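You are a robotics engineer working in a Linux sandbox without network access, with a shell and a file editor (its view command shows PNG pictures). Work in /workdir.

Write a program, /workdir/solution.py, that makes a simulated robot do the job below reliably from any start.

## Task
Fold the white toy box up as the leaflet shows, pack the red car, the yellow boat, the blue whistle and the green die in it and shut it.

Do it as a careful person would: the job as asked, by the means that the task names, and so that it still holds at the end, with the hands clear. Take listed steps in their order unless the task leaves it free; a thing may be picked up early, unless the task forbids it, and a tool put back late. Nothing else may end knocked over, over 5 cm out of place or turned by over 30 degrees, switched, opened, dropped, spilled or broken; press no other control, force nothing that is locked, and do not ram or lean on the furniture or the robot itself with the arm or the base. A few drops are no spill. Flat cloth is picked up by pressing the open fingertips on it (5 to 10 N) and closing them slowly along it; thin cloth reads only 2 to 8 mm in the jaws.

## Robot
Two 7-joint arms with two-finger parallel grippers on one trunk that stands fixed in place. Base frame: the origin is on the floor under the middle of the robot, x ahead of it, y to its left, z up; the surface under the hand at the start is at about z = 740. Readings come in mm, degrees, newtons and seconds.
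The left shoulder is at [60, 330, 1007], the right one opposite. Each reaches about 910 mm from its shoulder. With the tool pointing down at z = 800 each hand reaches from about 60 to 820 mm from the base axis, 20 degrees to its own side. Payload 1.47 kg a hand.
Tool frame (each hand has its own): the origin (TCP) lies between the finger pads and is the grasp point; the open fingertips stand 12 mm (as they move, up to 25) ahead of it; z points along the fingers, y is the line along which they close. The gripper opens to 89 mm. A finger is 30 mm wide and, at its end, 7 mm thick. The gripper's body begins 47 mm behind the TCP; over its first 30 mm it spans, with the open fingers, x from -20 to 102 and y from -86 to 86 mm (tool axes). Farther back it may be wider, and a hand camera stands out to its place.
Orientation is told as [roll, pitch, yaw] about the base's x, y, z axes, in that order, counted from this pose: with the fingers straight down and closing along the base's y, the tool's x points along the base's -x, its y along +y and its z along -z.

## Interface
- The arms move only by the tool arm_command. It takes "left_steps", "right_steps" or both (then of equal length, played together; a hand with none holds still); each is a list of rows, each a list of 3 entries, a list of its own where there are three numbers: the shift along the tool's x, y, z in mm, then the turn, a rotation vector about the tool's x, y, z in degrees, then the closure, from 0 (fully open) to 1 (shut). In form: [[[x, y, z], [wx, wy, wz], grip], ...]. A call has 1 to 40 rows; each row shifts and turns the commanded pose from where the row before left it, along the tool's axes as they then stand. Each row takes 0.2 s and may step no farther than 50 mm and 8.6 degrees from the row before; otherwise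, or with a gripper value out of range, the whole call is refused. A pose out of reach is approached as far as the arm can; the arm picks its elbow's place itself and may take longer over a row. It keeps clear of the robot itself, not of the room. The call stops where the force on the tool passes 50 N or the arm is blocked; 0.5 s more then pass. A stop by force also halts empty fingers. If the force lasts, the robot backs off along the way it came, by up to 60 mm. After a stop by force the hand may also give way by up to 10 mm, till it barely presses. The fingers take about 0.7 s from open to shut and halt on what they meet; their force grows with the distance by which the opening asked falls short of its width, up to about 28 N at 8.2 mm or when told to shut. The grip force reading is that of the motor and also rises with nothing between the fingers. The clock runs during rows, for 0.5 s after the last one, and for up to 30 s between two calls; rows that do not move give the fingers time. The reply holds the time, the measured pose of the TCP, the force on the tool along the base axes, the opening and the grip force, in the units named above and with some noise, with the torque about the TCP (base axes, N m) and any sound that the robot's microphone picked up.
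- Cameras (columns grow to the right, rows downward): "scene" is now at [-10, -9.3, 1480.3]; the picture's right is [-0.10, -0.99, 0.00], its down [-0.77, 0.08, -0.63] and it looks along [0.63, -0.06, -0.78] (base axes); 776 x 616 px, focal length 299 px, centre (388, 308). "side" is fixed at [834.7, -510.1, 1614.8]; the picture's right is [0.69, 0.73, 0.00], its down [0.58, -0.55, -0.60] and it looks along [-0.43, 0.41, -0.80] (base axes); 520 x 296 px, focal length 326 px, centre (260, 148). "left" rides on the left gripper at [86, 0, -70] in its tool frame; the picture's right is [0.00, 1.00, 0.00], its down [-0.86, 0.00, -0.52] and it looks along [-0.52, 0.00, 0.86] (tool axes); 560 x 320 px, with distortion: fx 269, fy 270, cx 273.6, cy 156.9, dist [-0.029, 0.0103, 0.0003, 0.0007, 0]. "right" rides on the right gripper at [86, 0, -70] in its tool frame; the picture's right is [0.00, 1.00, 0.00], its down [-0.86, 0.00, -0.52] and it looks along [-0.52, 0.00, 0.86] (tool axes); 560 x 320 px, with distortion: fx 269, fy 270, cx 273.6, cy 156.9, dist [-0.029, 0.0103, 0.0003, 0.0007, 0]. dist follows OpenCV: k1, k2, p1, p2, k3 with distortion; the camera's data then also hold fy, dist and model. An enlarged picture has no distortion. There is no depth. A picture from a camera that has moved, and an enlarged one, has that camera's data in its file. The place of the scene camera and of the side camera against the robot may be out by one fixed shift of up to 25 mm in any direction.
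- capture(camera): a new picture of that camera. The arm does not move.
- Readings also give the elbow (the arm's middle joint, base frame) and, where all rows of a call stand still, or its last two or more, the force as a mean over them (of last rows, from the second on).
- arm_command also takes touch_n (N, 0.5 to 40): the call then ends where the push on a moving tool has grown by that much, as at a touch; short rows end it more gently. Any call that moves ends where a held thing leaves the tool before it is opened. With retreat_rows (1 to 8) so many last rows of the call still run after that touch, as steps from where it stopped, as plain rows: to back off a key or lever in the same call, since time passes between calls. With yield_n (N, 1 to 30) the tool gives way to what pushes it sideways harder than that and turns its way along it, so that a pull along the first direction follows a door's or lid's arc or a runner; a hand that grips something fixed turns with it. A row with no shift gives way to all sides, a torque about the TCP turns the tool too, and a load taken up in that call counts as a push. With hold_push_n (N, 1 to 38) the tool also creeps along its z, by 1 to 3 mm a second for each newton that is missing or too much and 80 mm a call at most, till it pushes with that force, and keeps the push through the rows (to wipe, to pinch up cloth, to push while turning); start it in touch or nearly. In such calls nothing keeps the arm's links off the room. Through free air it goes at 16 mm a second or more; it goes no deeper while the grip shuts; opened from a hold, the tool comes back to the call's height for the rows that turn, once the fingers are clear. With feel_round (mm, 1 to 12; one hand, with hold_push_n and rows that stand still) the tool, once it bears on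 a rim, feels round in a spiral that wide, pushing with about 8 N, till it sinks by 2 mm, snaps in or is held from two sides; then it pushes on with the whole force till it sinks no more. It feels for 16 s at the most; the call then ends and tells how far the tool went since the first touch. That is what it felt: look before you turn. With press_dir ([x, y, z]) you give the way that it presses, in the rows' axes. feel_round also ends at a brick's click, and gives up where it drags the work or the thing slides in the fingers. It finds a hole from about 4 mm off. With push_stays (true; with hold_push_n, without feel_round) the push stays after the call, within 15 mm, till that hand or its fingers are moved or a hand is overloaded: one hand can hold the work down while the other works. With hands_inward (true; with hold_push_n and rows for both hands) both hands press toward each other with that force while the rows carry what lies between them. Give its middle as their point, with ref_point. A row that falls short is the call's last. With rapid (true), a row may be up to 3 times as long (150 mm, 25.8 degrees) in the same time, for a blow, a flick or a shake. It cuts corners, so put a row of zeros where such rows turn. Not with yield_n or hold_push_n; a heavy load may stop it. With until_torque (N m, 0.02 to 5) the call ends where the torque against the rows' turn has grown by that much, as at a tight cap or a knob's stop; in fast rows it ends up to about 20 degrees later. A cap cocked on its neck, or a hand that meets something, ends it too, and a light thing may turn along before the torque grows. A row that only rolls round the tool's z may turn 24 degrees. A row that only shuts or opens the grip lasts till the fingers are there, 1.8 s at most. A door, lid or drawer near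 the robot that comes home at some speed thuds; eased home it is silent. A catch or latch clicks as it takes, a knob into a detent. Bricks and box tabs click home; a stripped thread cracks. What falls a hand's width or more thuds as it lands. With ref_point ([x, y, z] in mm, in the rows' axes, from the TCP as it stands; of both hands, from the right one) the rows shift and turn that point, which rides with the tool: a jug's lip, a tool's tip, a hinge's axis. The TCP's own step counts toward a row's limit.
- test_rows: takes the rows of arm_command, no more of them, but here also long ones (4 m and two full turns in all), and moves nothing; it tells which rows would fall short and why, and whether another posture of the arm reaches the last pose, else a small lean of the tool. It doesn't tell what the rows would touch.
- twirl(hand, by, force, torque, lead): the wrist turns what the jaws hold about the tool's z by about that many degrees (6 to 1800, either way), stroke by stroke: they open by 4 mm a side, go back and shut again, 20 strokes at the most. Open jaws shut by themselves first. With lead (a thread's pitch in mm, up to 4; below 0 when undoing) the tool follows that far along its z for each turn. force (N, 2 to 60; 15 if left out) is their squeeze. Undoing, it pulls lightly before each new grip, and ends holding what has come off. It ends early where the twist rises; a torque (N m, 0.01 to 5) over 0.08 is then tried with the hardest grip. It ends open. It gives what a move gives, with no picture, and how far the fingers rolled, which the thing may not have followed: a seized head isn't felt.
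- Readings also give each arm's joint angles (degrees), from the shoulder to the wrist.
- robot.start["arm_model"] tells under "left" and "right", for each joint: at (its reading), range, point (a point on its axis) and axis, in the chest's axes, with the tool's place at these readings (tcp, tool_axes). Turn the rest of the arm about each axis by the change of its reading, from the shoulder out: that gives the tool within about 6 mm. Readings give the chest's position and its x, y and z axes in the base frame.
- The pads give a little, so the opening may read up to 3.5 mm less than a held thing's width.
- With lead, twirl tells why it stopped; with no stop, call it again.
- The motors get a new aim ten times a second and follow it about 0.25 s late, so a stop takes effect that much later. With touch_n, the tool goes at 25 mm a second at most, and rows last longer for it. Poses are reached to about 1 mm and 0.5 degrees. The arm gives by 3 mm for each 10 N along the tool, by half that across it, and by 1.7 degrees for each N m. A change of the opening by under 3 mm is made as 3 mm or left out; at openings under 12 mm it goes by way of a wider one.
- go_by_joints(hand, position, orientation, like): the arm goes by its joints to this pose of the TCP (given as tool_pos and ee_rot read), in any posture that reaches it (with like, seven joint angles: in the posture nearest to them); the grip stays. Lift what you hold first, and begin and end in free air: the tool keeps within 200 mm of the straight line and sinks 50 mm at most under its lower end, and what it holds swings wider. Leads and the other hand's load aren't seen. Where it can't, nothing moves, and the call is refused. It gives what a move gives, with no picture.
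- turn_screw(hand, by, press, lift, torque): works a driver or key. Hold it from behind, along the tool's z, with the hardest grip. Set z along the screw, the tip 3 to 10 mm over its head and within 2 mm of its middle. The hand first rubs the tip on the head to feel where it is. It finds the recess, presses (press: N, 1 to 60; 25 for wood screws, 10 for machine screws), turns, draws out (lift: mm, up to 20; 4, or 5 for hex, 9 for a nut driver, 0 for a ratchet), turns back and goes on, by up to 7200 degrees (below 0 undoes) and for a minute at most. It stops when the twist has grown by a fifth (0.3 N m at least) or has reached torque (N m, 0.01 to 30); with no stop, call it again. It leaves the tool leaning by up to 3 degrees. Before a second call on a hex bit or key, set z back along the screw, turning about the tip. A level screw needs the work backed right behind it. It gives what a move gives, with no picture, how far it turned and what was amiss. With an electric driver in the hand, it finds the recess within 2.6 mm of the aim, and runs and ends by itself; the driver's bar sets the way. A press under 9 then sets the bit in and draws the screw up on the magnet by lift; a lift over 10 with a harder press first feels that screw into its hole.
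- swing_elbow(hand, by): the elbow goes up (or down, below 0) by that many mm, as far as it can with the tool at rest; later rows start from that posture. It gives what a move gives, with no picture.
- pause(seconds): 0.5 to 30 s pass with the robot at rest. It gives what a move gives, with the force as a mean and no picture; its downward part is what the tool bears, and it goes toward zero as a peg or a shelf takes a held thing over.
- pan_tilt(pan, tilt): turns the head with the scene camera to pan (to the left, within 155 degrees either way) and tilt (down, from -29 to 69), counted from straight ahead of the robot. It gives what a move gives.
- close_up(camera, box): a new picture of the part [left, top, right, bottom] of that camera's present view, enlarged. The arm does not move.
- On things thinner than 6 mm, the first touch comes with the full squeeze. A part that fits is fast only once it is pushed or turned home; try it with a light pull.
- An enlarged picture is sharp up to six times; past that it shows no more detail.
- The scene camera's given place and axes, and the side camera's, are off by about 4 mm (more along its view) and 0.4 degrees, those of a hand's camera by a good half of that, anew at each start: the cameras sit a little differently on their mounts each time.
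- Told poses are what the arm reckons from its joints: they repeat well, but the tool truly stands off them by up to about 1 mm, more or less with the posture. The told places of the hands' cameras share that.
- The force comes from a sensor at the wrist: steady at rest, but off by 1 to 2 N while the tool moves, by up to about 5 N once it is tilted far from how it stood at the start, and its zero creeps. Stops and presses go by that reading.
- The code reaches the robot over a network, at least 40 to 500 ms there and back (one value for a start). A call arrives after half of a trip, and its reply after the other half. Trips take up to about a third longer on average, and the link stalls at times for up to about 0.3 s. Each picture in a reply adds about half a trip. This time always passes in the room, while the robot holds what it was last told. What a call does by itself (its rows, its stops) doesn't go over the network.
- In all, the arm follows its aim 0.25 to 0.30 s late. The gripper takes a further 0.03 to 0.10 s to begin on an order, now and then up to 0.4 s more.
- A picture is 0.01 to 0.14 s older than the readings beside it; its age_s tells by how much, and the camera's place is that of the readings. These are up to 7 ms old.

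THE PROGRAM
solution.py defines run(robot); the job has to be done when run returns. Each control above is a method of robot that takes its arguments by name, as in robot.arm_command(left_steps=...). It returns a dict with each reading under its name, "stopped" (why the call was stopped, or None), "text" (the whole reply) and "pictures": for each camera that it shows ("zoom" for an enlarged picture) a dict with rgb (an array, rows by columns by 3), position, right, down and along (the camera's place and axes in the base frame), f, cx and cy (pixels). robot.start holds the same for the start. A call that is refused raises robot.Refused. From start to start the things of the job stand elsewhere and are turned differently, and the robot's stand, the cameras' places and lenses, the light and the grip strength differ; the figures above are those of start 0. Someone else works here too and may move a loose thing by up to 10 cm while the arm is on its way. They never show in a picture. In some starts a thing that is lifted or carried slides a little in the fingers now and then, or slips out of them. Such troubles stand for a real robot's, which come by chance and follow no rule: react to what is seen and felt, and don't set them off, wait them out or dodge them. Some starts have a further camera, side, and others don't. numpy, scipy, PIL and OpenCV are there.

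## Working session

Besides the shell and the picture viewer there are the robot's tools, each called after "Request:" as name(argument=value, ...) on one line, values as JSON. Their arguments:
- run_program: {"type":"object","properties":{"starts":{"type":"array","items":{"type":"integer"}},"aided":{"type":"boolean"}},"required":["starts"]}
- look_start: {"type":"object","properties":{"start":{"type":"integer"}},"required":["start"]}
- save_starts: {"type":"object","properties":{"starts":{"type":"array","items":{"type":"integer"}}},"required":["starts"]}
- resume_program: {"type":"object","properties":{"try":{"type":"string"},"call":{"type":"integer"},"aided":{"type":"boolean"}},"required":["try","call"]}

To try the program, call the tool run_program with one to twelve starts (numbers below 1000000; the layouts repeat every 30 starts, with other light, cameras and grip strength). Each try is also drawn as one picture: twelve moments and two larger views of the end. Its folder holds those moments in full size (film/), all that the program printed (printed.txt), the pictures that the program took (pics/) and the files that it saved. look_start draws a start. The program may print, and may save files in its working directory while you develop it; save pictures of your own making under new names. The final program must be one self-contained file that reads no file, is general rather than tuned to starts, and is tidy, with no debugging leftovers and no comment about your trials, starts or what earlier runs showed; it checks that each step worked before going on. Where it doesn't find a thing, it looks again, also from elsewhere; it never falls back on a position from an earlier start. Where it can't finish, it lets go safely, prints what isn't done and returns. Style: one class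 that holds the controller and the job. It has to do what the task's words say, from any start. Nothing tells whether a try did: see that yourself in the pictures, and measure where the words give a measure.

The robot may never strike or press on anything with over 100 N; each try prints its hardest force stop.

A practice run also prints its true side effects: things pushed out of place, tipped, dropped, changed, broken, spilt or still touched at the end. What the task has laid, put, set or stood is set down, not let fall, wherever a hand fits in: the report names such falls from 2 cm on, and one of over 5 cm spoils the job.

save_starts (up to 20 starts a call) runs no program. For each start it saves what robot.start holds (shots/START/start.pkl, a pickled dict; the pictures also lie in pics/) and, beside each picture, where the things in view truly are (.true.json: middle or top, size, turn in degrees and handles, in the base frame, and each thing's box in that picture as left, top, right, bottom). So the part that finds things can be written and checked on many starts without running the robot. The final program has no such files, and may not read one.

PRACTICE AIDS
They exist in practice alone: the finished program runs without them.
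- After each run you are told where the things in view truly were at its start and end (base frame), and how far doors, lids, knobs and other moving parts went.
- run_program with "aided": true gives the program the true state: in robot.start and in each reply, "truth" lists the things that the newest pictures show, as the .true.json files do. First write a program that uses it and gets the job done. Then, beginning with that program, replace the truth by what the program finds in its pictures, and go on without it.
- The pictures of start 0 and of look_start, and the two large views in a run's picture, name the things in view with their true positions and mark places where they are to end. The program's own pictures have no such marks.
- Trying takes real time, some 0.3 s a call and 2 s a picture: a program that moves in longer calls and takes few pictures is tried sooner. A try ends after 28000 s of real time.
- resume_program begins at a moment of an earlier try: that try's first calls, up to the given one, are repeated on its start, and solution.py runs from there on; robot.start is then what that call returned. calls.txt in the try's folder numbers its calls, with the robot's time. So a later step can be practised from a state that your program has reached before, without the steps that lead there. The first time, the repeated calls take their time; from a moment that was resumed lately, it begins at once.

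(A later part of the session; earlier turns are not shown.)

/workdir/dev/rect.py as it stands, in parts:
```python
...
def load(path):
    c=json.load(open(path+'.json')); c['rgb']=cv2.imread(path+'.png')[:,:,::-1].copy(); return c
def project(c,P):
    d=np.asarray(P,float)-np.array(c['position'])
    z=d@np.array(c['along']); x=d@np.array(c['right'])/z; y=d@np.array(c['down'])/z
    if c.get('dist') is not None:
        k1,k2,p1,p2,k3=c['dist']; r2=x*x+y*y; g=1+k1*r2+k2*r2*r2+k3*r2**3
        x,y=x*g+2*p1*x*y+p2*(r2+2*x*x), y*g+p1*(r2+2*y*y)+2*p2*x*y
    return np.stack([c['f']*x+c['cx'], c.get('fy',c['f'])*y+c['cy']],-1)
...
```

```bash
cd /workdir && for r in 011 013; do echo "--- $r"; sed -n '/^Z=/,$p' runs/${r}_start1/solution.py; cat runs/${r}_start1/printed.txt | cut -c1-200; done; cat dev/top.py dev/rect.py dev/mont.py; python3 -c "
import json
for t in json.load(open('shots/1/pics/000_scene.true.json'))['things']: print(str(t)[:330])
"
```

```text
--- 011
Z=np.array([0,0,1.])
def run(robot):
    d=Dev(robot); d.box(); P,V=d.P,d.V
    RL=rot(V(1,0,0),20)@framex(-Z,V(0,-1,0))
    d.fly('left',P(0,10,150),RL)
    d.go('left',(P(0,10,23),RL,.1),quiet=True)
    dn=(RL.T@-Z).tolist()
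    d.go('left',(None,None,None,10),hold_push_n=8,press_dir=dn)
    p=d.pose('left')[0]
    d.go('left',(p+V(55,0,0),None,None,10),hold_push_n=8,press_dir=dn)
    d.cap(); d.angles(); d.box()
    d.go('left',(P(0,10,40),),(P(0,-50,40),),(P(0,-50,23),),quiet=True)
    d.go('left',(None,None,None,10),hold_push_n=15,push_stays=True,press_dir=dn)
    def RR(t): return rot(V(0,1,0),t)@framex(-Z,V(0,1,0))
    sgn=np.sign(RR(0)[:,1]@V(1,0,0)); tip=np.array([0,sgn*44.5,11.])
    def at(x,z,t,y=45): return (P(x,y,z)-RR(t)@tip,RR(t))
    d.fly('right',*at(160,100,45))
    d.cap(); d.box()
    d.go('right',at(150,-12,45),at(128,-12,45),quiet=True)
    for a in ((128,5,45),(120,12,45),(112,14,45),(105,20,30),(100,25,15)):
        d.go('right',at(*a)+(None,4))
        d.angles()
    d.zoom(P(100,0,0),300)
    for x in (100,93,86,78,70):
        d.go('right',at(x,30,0)+(None,5)); d.angles()
        d.go('right',at(130,10,10)+(None,5),quiet=True); d.angles()
        d.take(robot.pause(seconds=5)); d.angles()
    d.zoom(P(100,0,0),300)
like [ 30.3  18.2  -8.6 109.8  29.   48.4  92.6]
joints left [556.9  63.  889.6] [ 30.1  18.2  -8.3 109.8  28.9  48.4  92.6] 
t=11.2 l p[557.7  63.1 760.1] err[ 0.6 -0.1 -2.9] F[-2.6  1.8  8.2] w81.3  
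t=14.1 l p[508.   65.1 759.5] err[ 5.3  1.  -0.6] F[3.6 1.  8.9] w81.6  
    {} [528.0, 74.0, 741.0] -180.0 0
t=19.1 l p[524.8 101.4 759.5] err[  1.6  -0.2 -14.2] F[-4.6  2.7 15.3] w82.8  
like [ 58.4  25.7  17.1 119.6 104.6 -52.1  41.8]
joints right [391.6  28.7 878.8] [ 58.1  25.9  17.5 119.7 104.3 -52.3  42. ] 
t=28.3 r p[424.   28.  783.7] err[-0.7 -0.2 -0.5] F[ 0.7 -1.2 -2. ] w88.7  
    {'right side': 14.4} [529.0, 73.0, 741.0] -180.0 0
t=30.0 r p[432.3  29.  792.3] err[-0.4  0.8  1.1] F[-1.1 -1.  -0.4] w88.7  
    {'right side': 26.8} [531.0, 73.0, 741.0] -179.0 0
t=31.7 r p[440.4  28.4 794.1] err[-0.3  0.2  0.9] F[-0.7 -0.4 -0.3] w88.7  
    {'right side': 34.4} [531.0, 73.0, 741.0] -179.0 0
t=33.4 r p[457.1  28.6 791.8] err[0.1 0.4 0. ] F[-0.9 -1.5  0.1] w88.7  
    {'right side': 50.9} [531.0, 73.0, 741.0] -179.0 0
t=34.9 r p[463.4  28.2 789.7] err[-5.7  0.   2.6] F[-0.5 -1.3 -0.3] w88.7  [('right hand out of reach, approached as far as the arm can', 'row 3 (row 3: the arm would meet the other arm; short by 3.0 
    {'right side': 58.1} [532.0, 73.0, 741.0] -179.0 0
t=36.7 r p[464.   28.4 789.5] err[-9.5  0.2  8.5] F[-0.6 -0.6 -0.9] w88.7  [('right hand out of reach, approached as far as the arm can', 'row 2 (row 2: the arm would meet the other arm; short by 2.0 
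    {'right side': 58.7} [532.0, 73.0, 741.0] -179.0 0
    {'right side': 29.4} [532.0, 73.0, 741.0] -179.0 0
    {'right side': 29.4} [532.0, 73.0, 741.0] -179.0 0
t=46.7 r p[470.3  28.8 791.7] err[-10.2   0.6  10.7] F[ 0.1 -0.3 -1.2] w88.7  
    {'right side': 65.7} [532.0, 73.0, 741.0] -179.0 0
    {'right side': 31.9} [532.0, 73.0, 741.0] -179.0 0
    {'right side': 31.8} [532.0, 73.0, 741.0] -179.0 0
t=57.2 r p[476.   28.  793.3] err[-11.5  -0.2  12.3] F[-1.2 -0.6 -1.9] w88.7  
    {'right side': 74.6} [533.0, 73.0, 741.0] -179.0 0
    {'right side': 36.1} [533.0, 73.0, 741.0] -179.0 0
    {'right side': 36.1} [533.0, 73.0, 741.0] -179.0 0
t=66.8 r p[479.   28.7 793.5] err[-16.5   0.5  12.5] F[-1.8 -1.6 -1.3] w88.7  [('right hand out of reach, approached as far as the arm can', 'row 5 (row 5: the arm would meet the other arm; short by 6
    {'right side': 80.0} [533.0, 73.0, 741.0] -179.0 0
    {'right side': 39.1} [533.0, 73.0, 741.0] -179.0 0
    {'right side': 39.1} [533.0, 73.0, 741.0] -179.0 0
t=76.6 r p[447.   30.6 767.8] err[-56.5   2.4 -13.2] F[-0.8  0.9  1.7] w88.7 stopped in row 5 (right hand): the force on the tool passed its limit at 56 N (the readings are from after the stop); the c
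    {'right side': 39.1} [533.0, 73.0, 741.0] -179.0 0
    {'right side': 39.1} [533.0, 73.0, 741.0] -179.0 0
    {'right side': 39.1} [533.0, 73.0, 741.0] -179.0 0
--- 013
Z=np.array([0,0,1.])
def run(robot):
    d=Dev(robot); d.cap(); d.box(); P,V=d.P,d.V
    p,R=d.pose('left'); d.go('left',(p+[0,0,100],),(p+[-50,180,150],))
    def at(a,r=45,y=0,off=0):
        ar=np.radians(a); u=V(np.cos(ar),0,np.sin(ar)); n=V(-np.sin(ar),0,np.cos(ar))
        return (P(86,y,1)+u*r+n*off, framex(-u,V(0,1,0)))
    p,R=d.pose('right'); d.go('right',(p+[-30,0,100],))
    d.fly('right',*at(39,190))
    d.go('right',at(39,110),at(39,90)+(.6,),at(39,50)); d.angles()
    d.go('right',at(39,50)+(1,),at(39,50)+(1,4)); d.angles()
    a0=39
    for a1 in (90,110,130,150):
        d.go('right',*[at(a,50) for a in np.linspace(a0,a1,9)[1:]]); d.angles(); a0=a1
        print(d.last['right_ft_torque'],d.last['right_joint angles'])
    d.zoom(P(60,0,0),400)
    d.go('right',*[at(a,50) for a in np.linspace(a0,85,9)[1:]]); d.angles(); a0=a1
    d.go('right',at(85,50)+(.3,),at(85,50)+(.3,3),at(85,120)); d.angles()
    d.zoom(P(60,0,0),400); d.angles()
t=72.0 l p[474.2 281.7 900.6] err[-2.4  1.2 -9. ] F[ 0.3  0.6 -0.2] w82.5  
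t=73.5 r p[405.1  28.7 863.3] err[ 0.7 -0.2  0.8] F[ 1.3 -0.8  0.2] w88.7  
like [  52.1    8.1   25.1  137.   -76.7   54.3 -135.3]
joints right [300.   68.6 860.8] [  51.5    8.1   25.6  137.   -76.6   54.3 -135.6] 
t=80.8 r p[404.9  71.5 772.5] err[-3.3  0.7  0. ] F[-4.  -3.1  3.8] w36.0  
    {'right side': 39.1} [533.0, 73.0, 741.0] -179.0 0
t=83.0 r p[408.8  71.  773.3] err[0.6 0.2 0.8] F[ 1.2 -2.2  3.2] w2.0  
    {'right side': 38.3} [536.0, 72.0, 741.0] -179.0 0
t=85.4 r p[436.4  72.6 793.4] err[-10.6   1.1   2.4] F[-1.  -1.   4.9] w2.0  [('right hand out of reach, approached as far as the arm can', 'row 7 (row 7: joint 7 at its end (1 is at the shoulder); sh
    {'right side': 79.0} [533.0, 74.0, 741.0] -179.0 0
[-0.09, 0.02, 0.05] [-13.2, 66.4, 79.2, 110.6, -81.9, 72.6, -175.7]
t=86.5 r p[436.8  72.8 793.5] err[-27.3   1.    5.5] F[0.  0.9 4. ] w2.0  [('right hand out of reach, approached as far as the arm can', 'row 1 (row 1: joint 7 at its end (1 is at the shoulder); short
    {'right side': 79.4} [533.0, 74.0, 741.0] -179.0 0
[0.04, -0.01, 0.12] [-14.9, 78.3, 87.0, 110.3, -90.3, 83.2, -175.6]
t=87.6 r p[437.   72.7 793.4] err[-42.1   0.6  14.1] F[-0.8 -1.4  4.8] w2.0  [('right hand out of reach, approached as far as the arm can', 'row 1 (row 1: joint 7 at its end (1 is at the shoulder); sh
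    {'right side': 79.6} [533.0, 74.0, 741.0] -179.0 0
[0.13, 0.05, 0.07] [-14.9, 78.3, 87.0, 110.2, -90.2, 83.3, -175.6]
t=88.7 r p[437.   72.7 793.4] err[-53.3   0.4  27.4] F[-0.3 -0.3  4.3] w2.0  [('right hand out of reach, approached as far as the arm can', 'row 1 (row 1: joint 7 at its end (1 is at the shoulder); sh
    {'right side': 79.6} [533.0, 74.0, 741.0] -179.0 0
[0.24, 0.04, 0.09] [-14.8, 78.3, 87.0, 110.2, -90.2, 83.3, -175.6]
t=90.8 r p[437.   72.8 793.4] err[-5.7  1.4  2.6] F[0.  0.6 4.4] w2.0  [('right hand out of reach, approached as far as the arm can', 'row 1 (row 1: joint 7 at its end (1 is at the shoulder); short by
    {'right side': 79.6} [533.0, 74.0, 741.0] -179.0 0
t=92.5 r p[437.6  72.  790.6] err[  1.    0.7 -69.9] F[ 0.6 -0.7  0. ] w62.7  [('right hand out of reach, approached as far as the arm can', 'row 1 (row 1: joint 7 at its end (1 is at the shoulder); s
    {'right side': 44.7} [550.0, 73.0, 741.0] -180.0 0
    {'right side': 44.7} [550.0, 73.0, 741.0] -180.0 0
import sys; sys.path.insert(0,'/workdir/dev')
from rect import *
import pickle
ims=[]
for s in range(20):
    c=pickle.load(open(f'shots/{s}/start.pkl','rb'))['pictures']['scene']
    k=3.4
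    X,Y=np.meshgrid(np.arange(1150,200,-k),np.arange(800,-800,-k),indexing='ij')
    uv=project(c,np.stack([X,Y,740+0*X],-1)).astype(np.float32)
    im=cv2.remap(np.ascontiguousarray(c['rgb']),uv[...,0]-.5,uv[...,1]-.5,cv2.INTER_LINEAR)
    for x in range(300,1101,100):
        r=int((1150-x)/k); im[r,::4]=(0,255,255); cv2.putText(im,str(x),(0,r),0,.35,(0,255,255))
    for y in range(-600,601,200):
        r=int((800-y)/k); im[::4,r]=(0,255,255); cv2.putText(im,str(y),(r,im.shape[0]-3),0,.35,(0,255,255))
    cv2.putText(im,str(s),(30,25),0,.8,(255,0,0),2)
    ims.append(im)
cv2.imwrite('dev/m.png',np.vstack([np.hstack(ims[i:i+4]) for i in range(0,20,4)])[:,:,::-1])
import json, numpy as np, cv2, sys
def load(path):
    c=json.load(open(path+'.json')); c['rgb']=cv2.imread(path+'.png')[:,:,::-1].copy(); return c
def project(c,P):
    d=np.asarray(P,float)-np.array(c['position'])
    z=d@np.array(c['along']); x=d@np.array(c['right'])/z; y=d@np.array(c['down'])/z
    if c.get('dist') is not None:
        k1,k2,p1,p2,k3=c['dist']; r2=x*x+y*y; g=1+k1*r2+k2*r2*r2+k3*r2**3
        x,y=x*g+2*p1*x*y+p2*(r2+2*x*x), y*g+p1*(r2+2*y*y)+2*p2*x*y
    return np.stack([c['f']*x+c['cx'], c.get('fy',c['f'])*y+c['cy']],-1)
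if __name__=='__main__':
    c=load('runs/002_start0/pics/006_zoom')
    a=np.radians(145.6); R=np.array([[np.cos(a),-np.sin(a),0],[np.sin(a),np.cos(a),0],[0,0,1]])
    s=3
    ys=np.arange(-200,330,1/s); xs=np.arange(-160,160,1/s)
    Y,X=np.meshgrid(ys,xs)
    P=np.stack([X,Y,0*X],-1)@R.T+[565,-50,742]
    uv=project(c,P).astype(np.float32)
    im=cv2.remap(c['rgb'],uv[...,0]-.5,uv[...,1]-.5,cv2.INTER_CUBIC)
    for y in range(-200,330,20):
        cv2.line(im,((y+200)*s,0),((y+200)*s,15),(0,0,255),1); cv2.putText(im,str(y),((y+200)*s-12,28),0,.4,(0,0,255))
    for x in range(-160,160,20):
        cv2.line(im,(0,(x+160)*s),(15,(x+160)*s),(0,0,255),1); cv2.putText(im,str(x),(18,(x+160)*s+4),0,.4,(0,0,255))
    cv2.imwrite('dev/r.png',im[:,:,::-1])
import sys,glob
from PIL import Image, ImageDraw
# usage: mont.py rundir [cols] [width] [first] [last]
d=glob.glob(f'/workdir/runs/{int(sys.argv[1]):03d}_*')[0]
cols=int(sys.argv[2]) if len(sys.argv)>2 else 3
w=int(sys.argv[3]) if len(sys.argv)>3 else 520
fs=[f for f in sorted(glob.glob(d+'/pics/*.png')) if not f.split('/')[-1].startswith('000')]
if len(sys.argv)>4: fs=fs[int(sys.argv[4]):int(sys.argv[5]) if len(sys.argv)>5 else None]
ims=[Image.open(f).convert('RGB') for f in fs]
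ims=[i.resize((w,int(i.height*w/i.width)),Image.LANCZOS) for i in ims]
rows=[ims[i:i+cols] for i in range(0,len(ims),cols)]
o=Image.new('RGB',(cols*w,sum(max(i.height for i in r) for r in rows)))
y=0;k=0
for r in rows:
    for j,i in enumerate(r):
        o.paste(i,(j*w,y)); ImageDraw.Draw(o).text((j*w+3,y+3),fs[k].split('/')[-1][:-4],fill=(255,0,0)); k+=1
    y+=max(i.height for i in r)
o.save('/workdir/dev/m.png'); print(len(fs),o.size)
{'name': 'white toy box', 'centre': [557.0, 73.0, 741.0], 'size': [172.0, 144.0, 2.0], 'yaw': 179.0, 'tilt': 0, 'foot_top_z': [740.0, 742.0], 'box': [345, 282, 410, 341]}
{'name': 'red car', 'centre': [514.0, 417.0, 749.0], 'size': [52.0, 28.0, 19.0], 'yaw': -73.0, 'tilt': 0, 'foot_top_z': [740.0, 759.0], 'box': [228, 307, 251, 321]}
{'name': 'white toy box inside', 'top': [557.0, 72.0, 742.0], 'size': [146.0, 111.0], 'yaw': 179.0}
{'name': 'yellow boat', 'centre': [820.0, -345.0, 750.0], 'size': [55.0, 26.0, 20.0], 'yaw': -41.0, 'tilt': 0, 'foot_top_z': [740.0, 760.0], 'box': [525, 240, 539, 252]}
{'name': 'blue whistle', 'centre': [647.0, -408.0, 748.0], 'size': [48.0, 24.0, 17.0], 'yaw': -94.0, 'tilt': 0, 'foot_top_z': [740.0, 757.0], 'box': [557, 286, 579, 297]}
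{'name': 'green die', 'centre': [678.0, 366.0, 750.0], 'size': [20.0, 20.0, 20.0], 'yaw': 95.0, 'tilt': 0, 'foot_top_z': [740.0, 760.0], 'box': [272, 261, 282, 271]}
{'name': 'white toy box inner wall', 'centre': [561.0, 227.0, 741.0], 'handles': [[561.0, 245.0, 741.0]], 'moves': 'turns', 'axis': [1.0, -0.02, 0.0], 'pivot': [560.0, 202.0, 741.0], 'now': -0.0, 'shut_open': [90.0, 0.0], 'box': [301, 280, 335, 333]}
{'name': 'white toy box right front ear', 'centre': [448.0, 174.0, 741.0], 'handles': [[453.0, 197.0, 741.0]], 'moves': 'turns', 'axis': [1.0, -0.02, 0.0], 'pivot': [446.0, 145.0, 741.0], 'now': -0.0, 'shut_open': [90.0, 0.0], 'box': [317, 334, 345, 354]}
{'name': 'white toy box wall top', 'centre': [560.0, 199.0, 741.0], 'moves': 'turns', 'axis': [1.0, -0.02, 0.0], 'pivot': [560.0, 197.0, 741.0], 'now': -0.0, 'shut_open': [90.0, 0.0], 'box': [321, 281, 337, 333]}
{'name': 'white toy box front wall', 'centre': [559.0, 171.0, 741.0], 'moves': 'turns', 'axis': [1.0, -0.02, 0.0], 'pivot': [559.0, 145.0, 741.0], 'now': -0.0, 'shut_open': [90.0, 0.0], 'box': [323, 280, 356, 336]}
{'name': 'white toy box right lid wing', 'centre': [450.0, -121.0, 741.0], 'handles': [[433.0, -133.0, 741.0]], 'moves': 'turns', 'axis': [0.02, 1.0, 0.0], 'pivot': [470.0, -118.0, 741.0], 'now': 0.0, 'shut_open': [90.0, 0.0], 'box': [429, 341, 484, 362]}
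{'name': 'white toy box lid flap', 'centre': [550.0, -210.0, 741.0], 'handles': [[550.0, -225.0, 741.0]], 'moves': 'turns', 'axis': [-1.0, 0.02, 0.0], 'pivot': [551.0, -188.0, 741.0], 'now': 0.0, 'shut_open': [90.0, 0.0], 'box': [483, 294, 505, 345]}
{'name': 'white toy box right side', 'centre': [445.0, 75.0, 741.0], 'moves': 'turns', 'axis': [0.02, 1.0, 0.0], 'pivot': [471.0, 75.0, 741.0], 'now': -0.0, 'shut_open': [90.0, 0.0], 'box': [341, 335, 404, 360]}
{'name': 'white toy box left front ear', 'centre': [671.0, 169.0, 741.0], 'handles': [[661.0, 192.0, 741.0]], 'moves': 'turns', 'axis': [1.0, -0.02, 0.0], 'pivot': [671.0, 140.0, 741.0], 'now': -0.0, 'shut_open': [90.0, 0.0], 'box': [335, 267, 360, 282]}
{'name': 'white toy box lid', 'centre': [552.0, -120.0, 741.0], 'moves': 'turns', 'axis': [-1.0, 0.02, 0.0], 'pivot': [554.0, -51.0, 741.0], 'now': 0.0, 'shut_open': [90.0, 0.0], 'box': [427, 288, 486, 347]}
{'name': 'white toy box right back ear', 'centre': [443.0, -22.0, 741.0], 'handles': [[447.0, -43.0, 741.0]], 'moves': 'turns', 'axis': [-1.0, 0.02, 0.0], 'pivot': [443.0, 6.0, 741.0], 'now': 0.0, 'shut_open': [90.0, 0.0], 'box': [402, 341, 428, 361]}
```

```bash
cd /workdir && cat > dev/top1.py <<'EOF'
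import sys; sys.path.insert(0,'/workdir/dev')
from rect import *
import pickle
s=int(sys.argv[1])
c=pickle.load(open(f'shots/{s}/start.pkl','rb'))['pictures']['scene']
k=1.5
X,Y=np.meshgrid(np.arange(1000,50,-k),np.arange(700,-700,-k),indexing='ij')
uv=project(c,np.stack([X,Y,740+0*X],-1)).astype(np.float32)
im=cv2.remap(np.ascontiguousarray(c['rgb']),uv[...,0]-.5,uv[...,1]-.5,cv2.INTER_CUBIC)
for x in range(100,1000,100):
    r=int((1000-x)/k); im[r,::4]=(0,255,255); cv2.putText(im,str(x),(0,r),0,.4,(0,255,255))
for y in range(-600,601,100):
    r=int((700-y)/k); im[::4,r]=(0,255,255); cv2.putText(im,str(y),(r,im.shape[0]-3),0,.4,(0,255,255))
cv2.imwrite(sys.argv[2] if len(sys.argv)>2 else 'dev/m.png',im[:,:,::-1])
EOF
python3 dev/top1.py 1 dev/a.png; python3 dev/top1.py 13 dev/b.png; python3 -c "
import cv2,numpy as np
cv2.imwrite('dev/m.png',np.hstack([cv2.imread('dev/a.png'),cv2.imread('dev/b.png')]))"
```

```text
(no output)
```

View /workdir/dev/m.png

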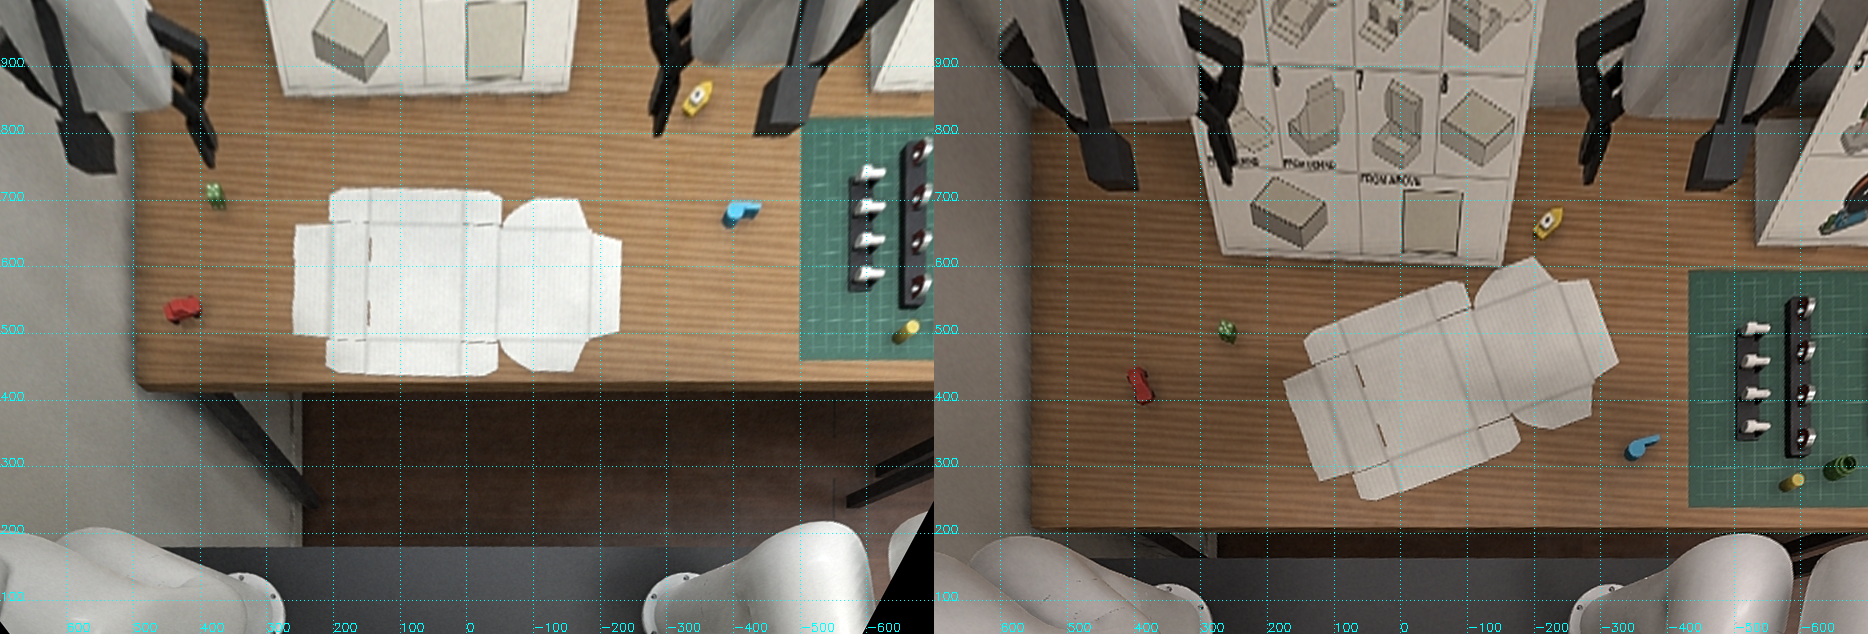

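```bash
cd /workdir && for r in 003 004 005 006 007 008; do echo "--- $r"; sed -n '/^def run/,$p' runs/${r}_start1/solution.py; cat runs/${r}_start1/printed.txt | cut -c1-130 | tail -28; done
```

```text
--- 003
def run(robot):
    d=Dev(robot)
    t=time.time()
    r=d.go('right',((400,-100,1100),))
    print(r['text']); print(list(r), list(r['pictures']), time.time()-t)
    c=robot.start['pictures']['scene']
    P=np.array([380,-10,1130.]); v=unit(P-c['position'])
    # tool x towards the camera, fingers to the left
    R=framex([0,1,0],-v)
    d.go('left',((400,400,1020),))
    d.go('right',(P,R))
    for g in (0,.5,1):
        d.go('right',(P,R,g),(P,R,g,4))
        d.zoom(P-R[:,2]*70,330)
    R2=R@rot([0,0,1],90)
    d.go('right',(P,R2))
    d.zoom(P-R[:,2]*70,330)
    d.zoom(P,120)
    d.go('right',(P,R))
    d.zoom(P,120)
    print(P,R,R2)
left_gripper_force: 0.1
left_joint angles: [25.7, -12.5, -18.2, 121.1, -4.2, 70.9, -170.8]
left_elbow: [54.1, 351.0, 1304.0]
right_tool_pos: [400.3, -100.1, 1100.0]
right_ee_rot: [-0.2, 0.0, -0.2]
right_force: [0.9, -0.9, -0.1]
right_ft_torque: [0.11, 0.12, 0.0]
right_gripper_width: 88.7
right_gripper_force: 0.1
right_joint angles: [109.2, -29.8, -56.7, 107.3, -24.6, 90.3, -123.6]
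right_elbow: [141.0, -429.2, 1276.0]
right joints allow a turn about the tool's z of: [320.0, -90.0]
chest position: [0.1, -0.0, 1007.1]
chest axes: [[1.0, 0.0, -0.0001], [0.0, 1.0, 0.0001], [0.0001, -0.0001, 1.0]]
head pan, tilt: [4.7, 51.2]
['stopped', 'text', 'clock', 'left_tool_pos', 'left_ee_rot', 'left_force', 'left_ft_torque', 'left_gripper_width', 'left_gripper_f
t=3.2 l p[ 437.5  342.1 1017.6] err[ 37.5 -57.9  -2.4] F[-0.1  0.2 -0.1] w88.7 stopped in row 4 (left hand): the arm was blocked; 
t=6.8 r p[ 380.1  -10.7 1129.7] err[ 0.1 -0.7 -0.3] F[ 2.7 -1.1  0.1] w88.7  [("right joints allow a turn about the tool's z of", 
t=8.7 r p[ 379.8  -10.7 1129.6] err[-0.2 -0.7 -0.4] F[ 2.5 -1.2  0. ] w88.7  [("right joints allow a turn about the tool's z of", 
t=11.6 r p[ 379.7  -10.5 1129.6] err[-0.3 -0.5 -0.4] F[ 2.4 -1.6 -0.4] w44.9  [("right joints allow a turn about the tool's z of",
t=14.5 r p[ 379.8  -10.6 1129.6] err[-0.2 -0.6 -0.4] F[ 2.7 -1.3  0.3] w0.0  [("right joints allow a turn about the tool's z of", 
t=18.4 r p[ 379.8  -10.2 1129.7] err[-0.2 -0.2 -0.3] F[ 2.6 -1.3  0.2] w0.0  [("right joints allow a turn about the tool's z of", 
t=22.8 r p[ 379.8  -10.8 1129.5] err[-0.2 -0.8 -0.5] F[ 2.4 -1.7  0.1] w0.0  [("right joints allow a turn about the tool's z of", 
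[ 380.  -10. 1130.] [[-0.7  0.7  0. ]
 [ 0.  -0.   1. ]
 [ 0.7  0.7  0. ]] [[ 0.7  0.7  0. ]
 [ 0.   0.   1. ]
 [ 0.7 -0.7  0. ]]
--- 004
def run(robot):
    d=Dev(robot); d.box(); P,V=d.P,d.V
    print(robot.start['arm_model'])
    Z=np.array([0,0,1.])
    RL=rot(V(1,0,0),30)@framex(-Z,V(-1,0,0))
    RR=framex(-Z,V(0,-1,0))
    print(RL,RR)
    pl=P(-30,-45,40)-25*RL[:,2]
    d.move(left=[(pl+[0,0,150],rot(Z,90)@R0,1),(pl+[0,0,100],RL),(pl,)])
    print(d.last['left_joint angles'])
    d.go('left',(pl-[0,0,25],))
    d.go('left',(pl-[0,0,45],),touch_n=3,step=3)
    d.go('left',(None,None,None,8),hold_push_n=15,push_stays=True)
    d.go('right',(P(146,30,150),RR,1),(P(146+6,30,35),))
    print(d.last['right_joint angles'])
    d.go('right',(P(146+6,30,15),),touch_n=2,step=1)
    d.go('right',(None,None,None,3))
    z=d.pose('right')[0][2]-740
    for k in range(3):
        z+=.4
        d.go('right',(P(152,30,z),None,None,3))
    d.go('right',(P(135,30,z),),touch_n=3,step=1)
    d.go('right',(None,None,None,3))
    d.zoom(P(100,0,0),300)
    p0=d.pose('right')[0]
    for a in (5,10,20,30,45,60,75,90):
        ar=np.radians(a)
        d.go('right',(p0+V(52*(np.cos(ar)-1),0,min(52*np.sin(ar),15)),None,None,4))
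        d.angles()
    d.zoom(P(100,0,0),300)
    d.zoom(P(100,0,0),400,'side')
    d.go('right',(P(170,30,z+15),))
    for k in range(3):
        d.take(robot.pause(seconds=3)); d.angles()
    d.zoom(P(100,0,0),300); d.angles()
t=19.7 r p[403.9  46.2 763.6] err[-0.6  0.5  8.6] F[-0.7 -0.2  0.6] w0.0 stopped in row 14 (right hand): the force on the tool cha
t=21.1 r p[404.1  46.2 763.6] err[0.2 0.  0. ] F[-0.7 -0.1  0.5] w0.0  
t=22.6 r p[404.1  46.  763.6] err[-0.4  0.3 -0.4] F[-1.9  1.2 -0.2] w0.0  
t=24.1 r p[404.1  45.9 763.7] err[-0.4  0.2 -0.7] F[-2.1  1.2 -0.3] w0.0  
t=25.6 r p[404.1  45.9 763.7] err[-0.4  0.2 -1.1] F[-2.   1.2 -0.4] w0.0  
t=27.2 r p[404.3  45.7 764. ] err[-17.2   0.3  -0.8] F[ 0.3 -0.2  0. ] w0.0 stopped in row 4 (right hand): the force on the tool c
t=28.7 r p[404.   45.8 763.8] err[-0.3  0.1 -0.2] F[ 0.4 -0.4 -0.1] w0.0  
t=30.9 r p[404.   45.3 768.1] err[-0.2 -0.5 -0.2] F[ 0.4 -0.1 -0.4] w0.0  
    {} [560.0, 69.0, 741.0] 178.0 0
t=32.6 r p[404.5  45.6 773.3] err[-0.3 -0.2  0.5] F[ 0.4 -0.4  0. ] w0.0  
    {} [560.0, 69.0, 741.0] 178.0 0
t=34.2 r p[407.3  44.4 778.4] err[ 0.2 -1.3 -0.4] F[ 0.4  0.  -0.3] w0.0  
    {} [560.0, 69.0, 741.0] 178.0 0
t=35.9 r p[410.8  45.4 779.2] err[-0.2 -0.3  0.4] F[ 0.2 -0.2  0. ] w0.0  
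    {} [560.0, 69.0, 741.0] 178.0 0
t=37.6 r p[419.4  45.3 778.9] err[ 0.2 -0.2  0.1] F[ 0.  -0.2 -0.2] w0.0  
    {} [560.0, 69.0, 741.0] 178.0 0
t=39.2 r p[430.6  44.8 778.7] err[ 0.6 -0.5 -0.1] F[ 0.2 -0.5 -0.4] w0.0  
    {} [560.0, 69.0, 741.0] 178.0 0
t=40.9 r p[442.2  44.8 779.2] err[-0.3 -0.3  0.4] F[ 0.6 -0.1 -0.4] w0.0  
    {} [560.0, 69.0, 741.0] 178.0 0
t=42.6 r p[456.4  44.2 779.5] err[ 0.4 -0.7  0.7] F[ 0.2 -0.3 -0.2] w0.0  
    {} [560.0, 69.0, 741.0] 178.0 0
t=45.1 r p[386.7  44.7 779.9] err[ 0.2 -1.3  0.1] F[ 1.1 -0.3 -0.2] w0.0  
    {} [560.0, 69.0, 741.0] 178.0 0
    {} [560.0, 69.0, 741.0] 178.0 0
    {} [560.0, 69.0, 741.0] 178.0 0
    {} [560.0, 69.0, 741.0] 178.0 0
--- 005
def run(robot):
    d=Dev(robot); d.cap(); d.box(); P,V=d.P,d.V
    print(d.c)
    z=24.2
    d.go('right',(P(150,30,z+5),))
    d.go('right',(P(150,30,z),None,None,4))
    for x in (147,145,144,143):
        d.go('right',(P(x,30,z),None,None,3))
    d.zoom(P(140,30,0),150)
    p0=P(143,30,z)
    for a in (5,10,20,30,45,60,75,90):
        ar=np.radians(a)
        d.go('right',(p0+V(52*(np.cos(ar)-1),0,min(52*np.sin(ar),15)),None,None,4))
        d.angles()
    d.zoom(P(100,0,0),300)
    d.zoom(P(100,0,0),400,'side')
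    d.go('right',(P(170,30,z+15),))
    for k in range(3):
        d.take(robot.pause(seconds=3)); d.angles()
    d.zoom(P(100,0,0),300); d.angles()
[560.  70. 740.]
t=17.6 r p[408.8  43.6 769. ] err[-0.7  1.  -0.2] F[ 0.1 -0.2 -0.3] w0.0  
t=19.3 r p[408.6  43.4 764.7] err[-0.9  0.8  0.5] F[ 0.4 -0.3 -0.2] w0.0  
t=20.8 r p[411.4  43.8 765.1] err[-1.1  1.2  0.9] F[0.3 0.  0.1] w0.0  
t=22.2 r p[414.   43.2 764.9] err[-0.5  0.7  0.7] F[ 0.7  0.1 -0.1] w0.0  
t=23.8 r p[414.3  43.6 764.1] err[-1.2  1.1 -0.1] F[-0.9 -0.1  0.3] w0.0  
t=25.3 r p[414.8  43.3 764.1] err[-1.7  0.8 -0.1] F[-3.2 -1.5  1. ] w0.0  
t=28.1 r p[415.2  43.  768.4] err[-1.5  0.5 -0.3] F[-2.2 -0.7 -0.6] w0.0  
    {'right side': 4.8} [560.0, 69.0, 741.0] 179.0 0
t=29.8 r p[416.4  43.3 773.5] err[-0.9  0.8  0.3] F[ 0.3 -0.3 -0.5] w0.0  
    {} [561.0, 69.0, 741.0] 179.0 0
t=31.5 r p[418.9  43.4 779.3] err[-0.7  1.   0.1] F[ 0.2  0.  -0.2] w0.0  
    {} [561.0, 69.0, 741.0] 179.0 0
t=33.2 r p[422.7  43.7 779.4] err[-0.8  1.3  0.2] F[ 0.6 -0.3 -0.4] w0.0  
    {} [561.0, 69.0, 741.0] 179.0 0
t=34.9 r p[431.   43.3 778.8] err[-0.7  1.1 -0.4] F[ 0.6 -0.5  0.3] w0.0  
    {} [561.0, 69.0, 741.0] 179.0 0
t=36.6 r p[441.8  43.2 779.1] err[-0.7  1.2 -0.1] F[ 0.3 -0.4 -0.2] w0.0  
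    {} [561.0, 69.0, 741.0] 179.0 0
t=38.4 r p[453.8  42.9 779. ] err[-1.2  1.1 -0.2] F[ 0.1 -0.1 -0.2] w0.0  
    {} [561.0, 69.0, 741.0] 179.0 0
t=40.1 r p[467.6  42.6 778.8] err[-0.9  1.  -0.4] F[ 0.6 -0.1  0. ] w0.0  
    {} [561.0, 69.0, 741.0] 179.0 0
t=43.2 r p[389.   43.  779.2] err[-0.5  0.   0. ] F[0.1 0.1 0. ] w0.0  
    {} [561.0, 69.0, 741.0] 179.0 0
    {} [561.0, 69.0, 741.0] 179.0 0
    {} [561.0, 69.0, 741.0] 179.0 0
    {} [561.0, 69.0, 741.0] 179.0 0
--- 006
def run(robot):
    d=Dev(robot); d.cap(); d.box(); P,V=d.P,d.V
    z=24.2
    d.go('right',(P(150,30,z+5),),(P(150,30,z),None,None,4),(P(142.5,30,z),None,None,5))
    p0=P(142.5,30,z)
    for a in (5,10,15,20,30,45,55):
        ar=np.radians(a)
        d.go('right',(p0+V(52*(np.cos(ar)-1)-a/15,0,52*np.sin(ar)-max(0,a-20)*.3),None,None,4))
        d.angles()
    d.zoom(P(100,0,0),300)
    for x in (93,85,78,70):
        d.go('right',(P(x+6,30,z+32),None,None,5)); d.angles()
        d.zoom(P(100,0,0),300)
        d.go('right',(P(160,30,z+32),None,None,5)); d.angles()
        d.take(robot.pause(seconds=5)); d.angles()
    d.zoom(P(100,0,0),300); d.angles()
    {} [561.0, 69.0, 741.0] 179.0 0
t=28.0 r p[424.7  43.  787.1] err[-1.3  0.7 -0.1] F[ 0.   0.  -0.2] w0.0  
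    {} [561.0, 69.0, 741.0] 179.0 0
t=29.7 r p[434.6  42.6 793.8] err[-0.6  0.4  0.3] F[ 0.2 -0.3 -0.5] w0.0  
    {} [561.0, 69.0, 741.0] 179.0 0
t=31.4 r p[442.1  42.9 795.9] err[-0.7  0.9 -0.4] F[ 0.5 -0.1 -0.1] w0.0  
    {} [561.0, 69.0, 741.0] 179.0 0
t=34.5 r p[459.4  42.3 796.9] err[-1.1  0.6  0.7] F[ 0.1  0.  -0.3] w0.0  
    {} [561.0, 69.0, 741.0] 179.0 0
t=37.1 r p[398.1  43.2 796.3] err[-1.4  0.4  0.1] F[ 0.6 -0.4  0. ] w0.0  
    {} [561.0, 69.0, 741.0] 179.0 0
    {} [561.0, 69.0, 741.0] 179.0 0
t=44.9 r p[467.   42.7 795.9] err[-1.5  1.1 -0.3] F[ 0.4 -0.3 -0.2] w0.0  
    {} [561.0, 69.0, 741.0] 179.0 0
t=47.4 r p[398.4  42.5 796.5] err[-1.1 -0.3  0.3] F[ 0.4 -0.2  0. ] w0.0  
    {} [561.0, 69.0, 741.0] 179.0 0
    {} [561.0, 69.0, 741.0] 179.0 0
t=55.2 r p[474.7  42.5 797.2] err[-0.8  1.   1. ] F[ 0.1  0.  -0.5] w0.0  
    {} [561.0, 69.0, 741.0] 179.0 0
t=57.6 r p[398.1  43.2 796.3] err[-1.4  0.4  0.1] F[ 0.  -0.1 -0.2] w0.0  
    {} [561.0, 69.0, 741.0] 179.0 0
    {} [561.0, 68.0, 741.0] 179.0 0
t=65.4 r p[482.1  42.1 796.4] err[-1.4  0.8  0.2] F[ 0.3 -0.2 -0.1] w0.0  
    {} [561.0, 68.0, 741.0] 179.0 0
t=67.8 r p[398.5  43.5 796.4] err[-1.   0.7  0.2] F[ 0.5 -0.3  0. ] w0.0  
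    {} [561.0, 68.0, 741.0] 179.0 0
    {} [561.0, 68.0, 741.0] 179.0 0
    {} [561.0, 68.0, 741.0] 179.0 0
--- 007
def run(robot):
    d=Dev(robot); d.box(); P,V=d.P,d.V
    Z=np.array([0,0,1.])
    RL=rot(V(1,0,0),30)@framex(-Z,V(0,-1,0))
    pl=P(0,-100,2)-12*RL[:,2]
    RL=rot(V(1,0,0),25)@framex(-Z,V(0,1,0))
    RL=rot(V(1,0,0),25)@framex(-Z,V(0,-1,0))
    # left: open, closing line along box x, camera to the left
    RL0=framex(-Z,V(0,1,0))
    d.move(left=[(P(0,-100,200),RL0,0)])
    print(d.last['left_joint angles'])
    RL=framex(-Z,V(0,1,0))
    RL=rot(V(1,0,0),20)@RL
    d.go('left',(P(0,-100,60),RL),(P(0,-100,22),RL))
    d.go('left',(P(0,-100,5),),touch_n=20,step=1.5)
    d.go('left',(None,None,None,3))
    RR=rot(V(0,1,0),8)@framex(-Z,V(0,1,0))
    # outer pad edge in tool frame
    sgn=np.sign(RR[:,1]@V(1,0,0)); tip=np.array([0,sgn*44.5,11.])
    def at(x,z,R=RR,y=20): return P(x,y,z)-R@tip
    d.go('right',(at(146,150),RR,0),(at(146,10),))
    print(d.last['right_joint angles'])
    d.go('right',(at(146,-5),),touch_n=4,step=1)
    d.go('right',(None,None,None,3))
    print('tip',d.pose('right')[0]+RR@tip)
    d.zoom(P(100,0,30),400); d.angles()
    d.zoom(P(100,0,30),400,'side')
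t=3.2 l p[559.5 173.  941.2] err[ 0.5 -0.2  1.2] F[-0.2  0.   0.1] w88.7  
[28.3, 11.8, -11.6, 106.9, 2.5, 61.7, -75.2]
t=5.3 l p[559.2 174.  762.2] err[0.2 0.8 0.2] F[0.1 0.6 0.2] w88.7  
t=8.7 l p[560.  173.7 757.7] err[ 1.   0.5 12.7] F[-0.3  0.9  2.4] w89.2 stopped in row 12 (left hand): the force on the tool chan
t=10.2 l p[559.3 173.9 757.7] err[-0.7  0.2  0. ] F[1.2 0.6 2.6] w88.7  
t=14.3 r p[453.7  41.9 915.1] err[  0.3 -13.1 148. ] F[ 0.3 -0.7  0.3] w88.7  [('right hand out of reach, approached as far as the
[165.7, -87.5, -69.5, 104.6, -90.3, 109.8, -175.5]
t=18.9 r p[453.5  43.2 898.9] err[  0.1 -11.8 146.8] F[ 0.5 -0.7  0.1] w88.7  
t=20.4 r p[453.7  43.1 899.1] err[  0.3 -11.9 147. ] F[ 0.7 -0.7  0.1] w88.7  
tip [411.2  43.8 882. ]
    {'wall top': 0.7} [556.0, 73.0, 741.0] 179.0 0
--- 008
def run(robot):
    d=Dev(robot); d.box(); P,V=d.P,d.V
    RL=rot(V(1,0,0),20)@framex(-Z,V(0,-1,0))
    d.fly('left',P(0,-100,150),RL)
    d.go('left',(P(0,-100,22),RL,.1))
    d.go('left',(P(0,-100,5),),touch_n=3,step=1.5)
    d.go('left',(None,None,None,15),hold_push_n=20,push_stays=True,press_dir=(RL.T@-Z).tolist())
    RR=rot(V(0,1,0),8)@framex(-Z,V(0,1,0))
    # outer pad edge in tool frame
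    sgn=np.sign(RR[:,1]@V(1,0,0)); tip=np.array([0,sgn*44.5,11.])
    def at(x,z,R=RR,y=20): return P(x,y,z)-R@tip
    d.fly('right',at(146,150),RR)
    d.go('right',(at(146,8),))
    d.go('right',(at(146,-5),),touch_n=3,step=1)
    d.go('right',(None,None,None,3))
    print('tip',d.pose('right')[0]+RR@tip)
    d.zoom(P(100,0,30),400); d.angles()
    d.zoom(P(100,0,30),400,'side')
like [ 21.5  13.4 -11.6 115.7  29.1  51.6  80.9]
joints left [558.6 173.3 889.6] [ 23.5  13.5 -13.8 115.8  30.   51.8  80.1] 
t=7.7 l p[559.8 173.7 762.6] err[0.8 0.5 0.6] F[0.2 0.6 0.5] w80.1  
t=9.3 l p[559.6 173.2 761. ] err[ 0.6  0.  16. ] F[0.1 0.7 0.6] w80.1 stopped in row 4 (left hand): the force on the tool changed 
t=13.3 l p[561.  172.7 759.3] err[ 1.4 -0.5 -1.7] F[-5.   1.  19.6] w82.8  
like [ 53.7  15.   -8.  110.   -5.   49.8 140.1]
joints right [453.   55.1 907.6] [ 55.1  15.   -9.4 110.   -4.8  49.8 140. ] 
t=21.6 r p[453.   55.2 765.1] err[-0.4  0.2  0. ] F[0.1 0.  0.4] w88.7  
t=24.2 r p[452.9  54.7 758.3] err[-0.5 -0.3  6.2] F[0.6 0.2 0. ] w88.7 stopped in row 9 (right hand): the force on the tool change
t=25.8 r p[453.   54.7 758.4] err[0.1 0.  0.1] F[0.6 0.  0. ] w88.7  
tip [410.5  55.4 741.3]
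    {'wall top': 0.8} [558.0, 73.0, 741.0] 179.0 0
```

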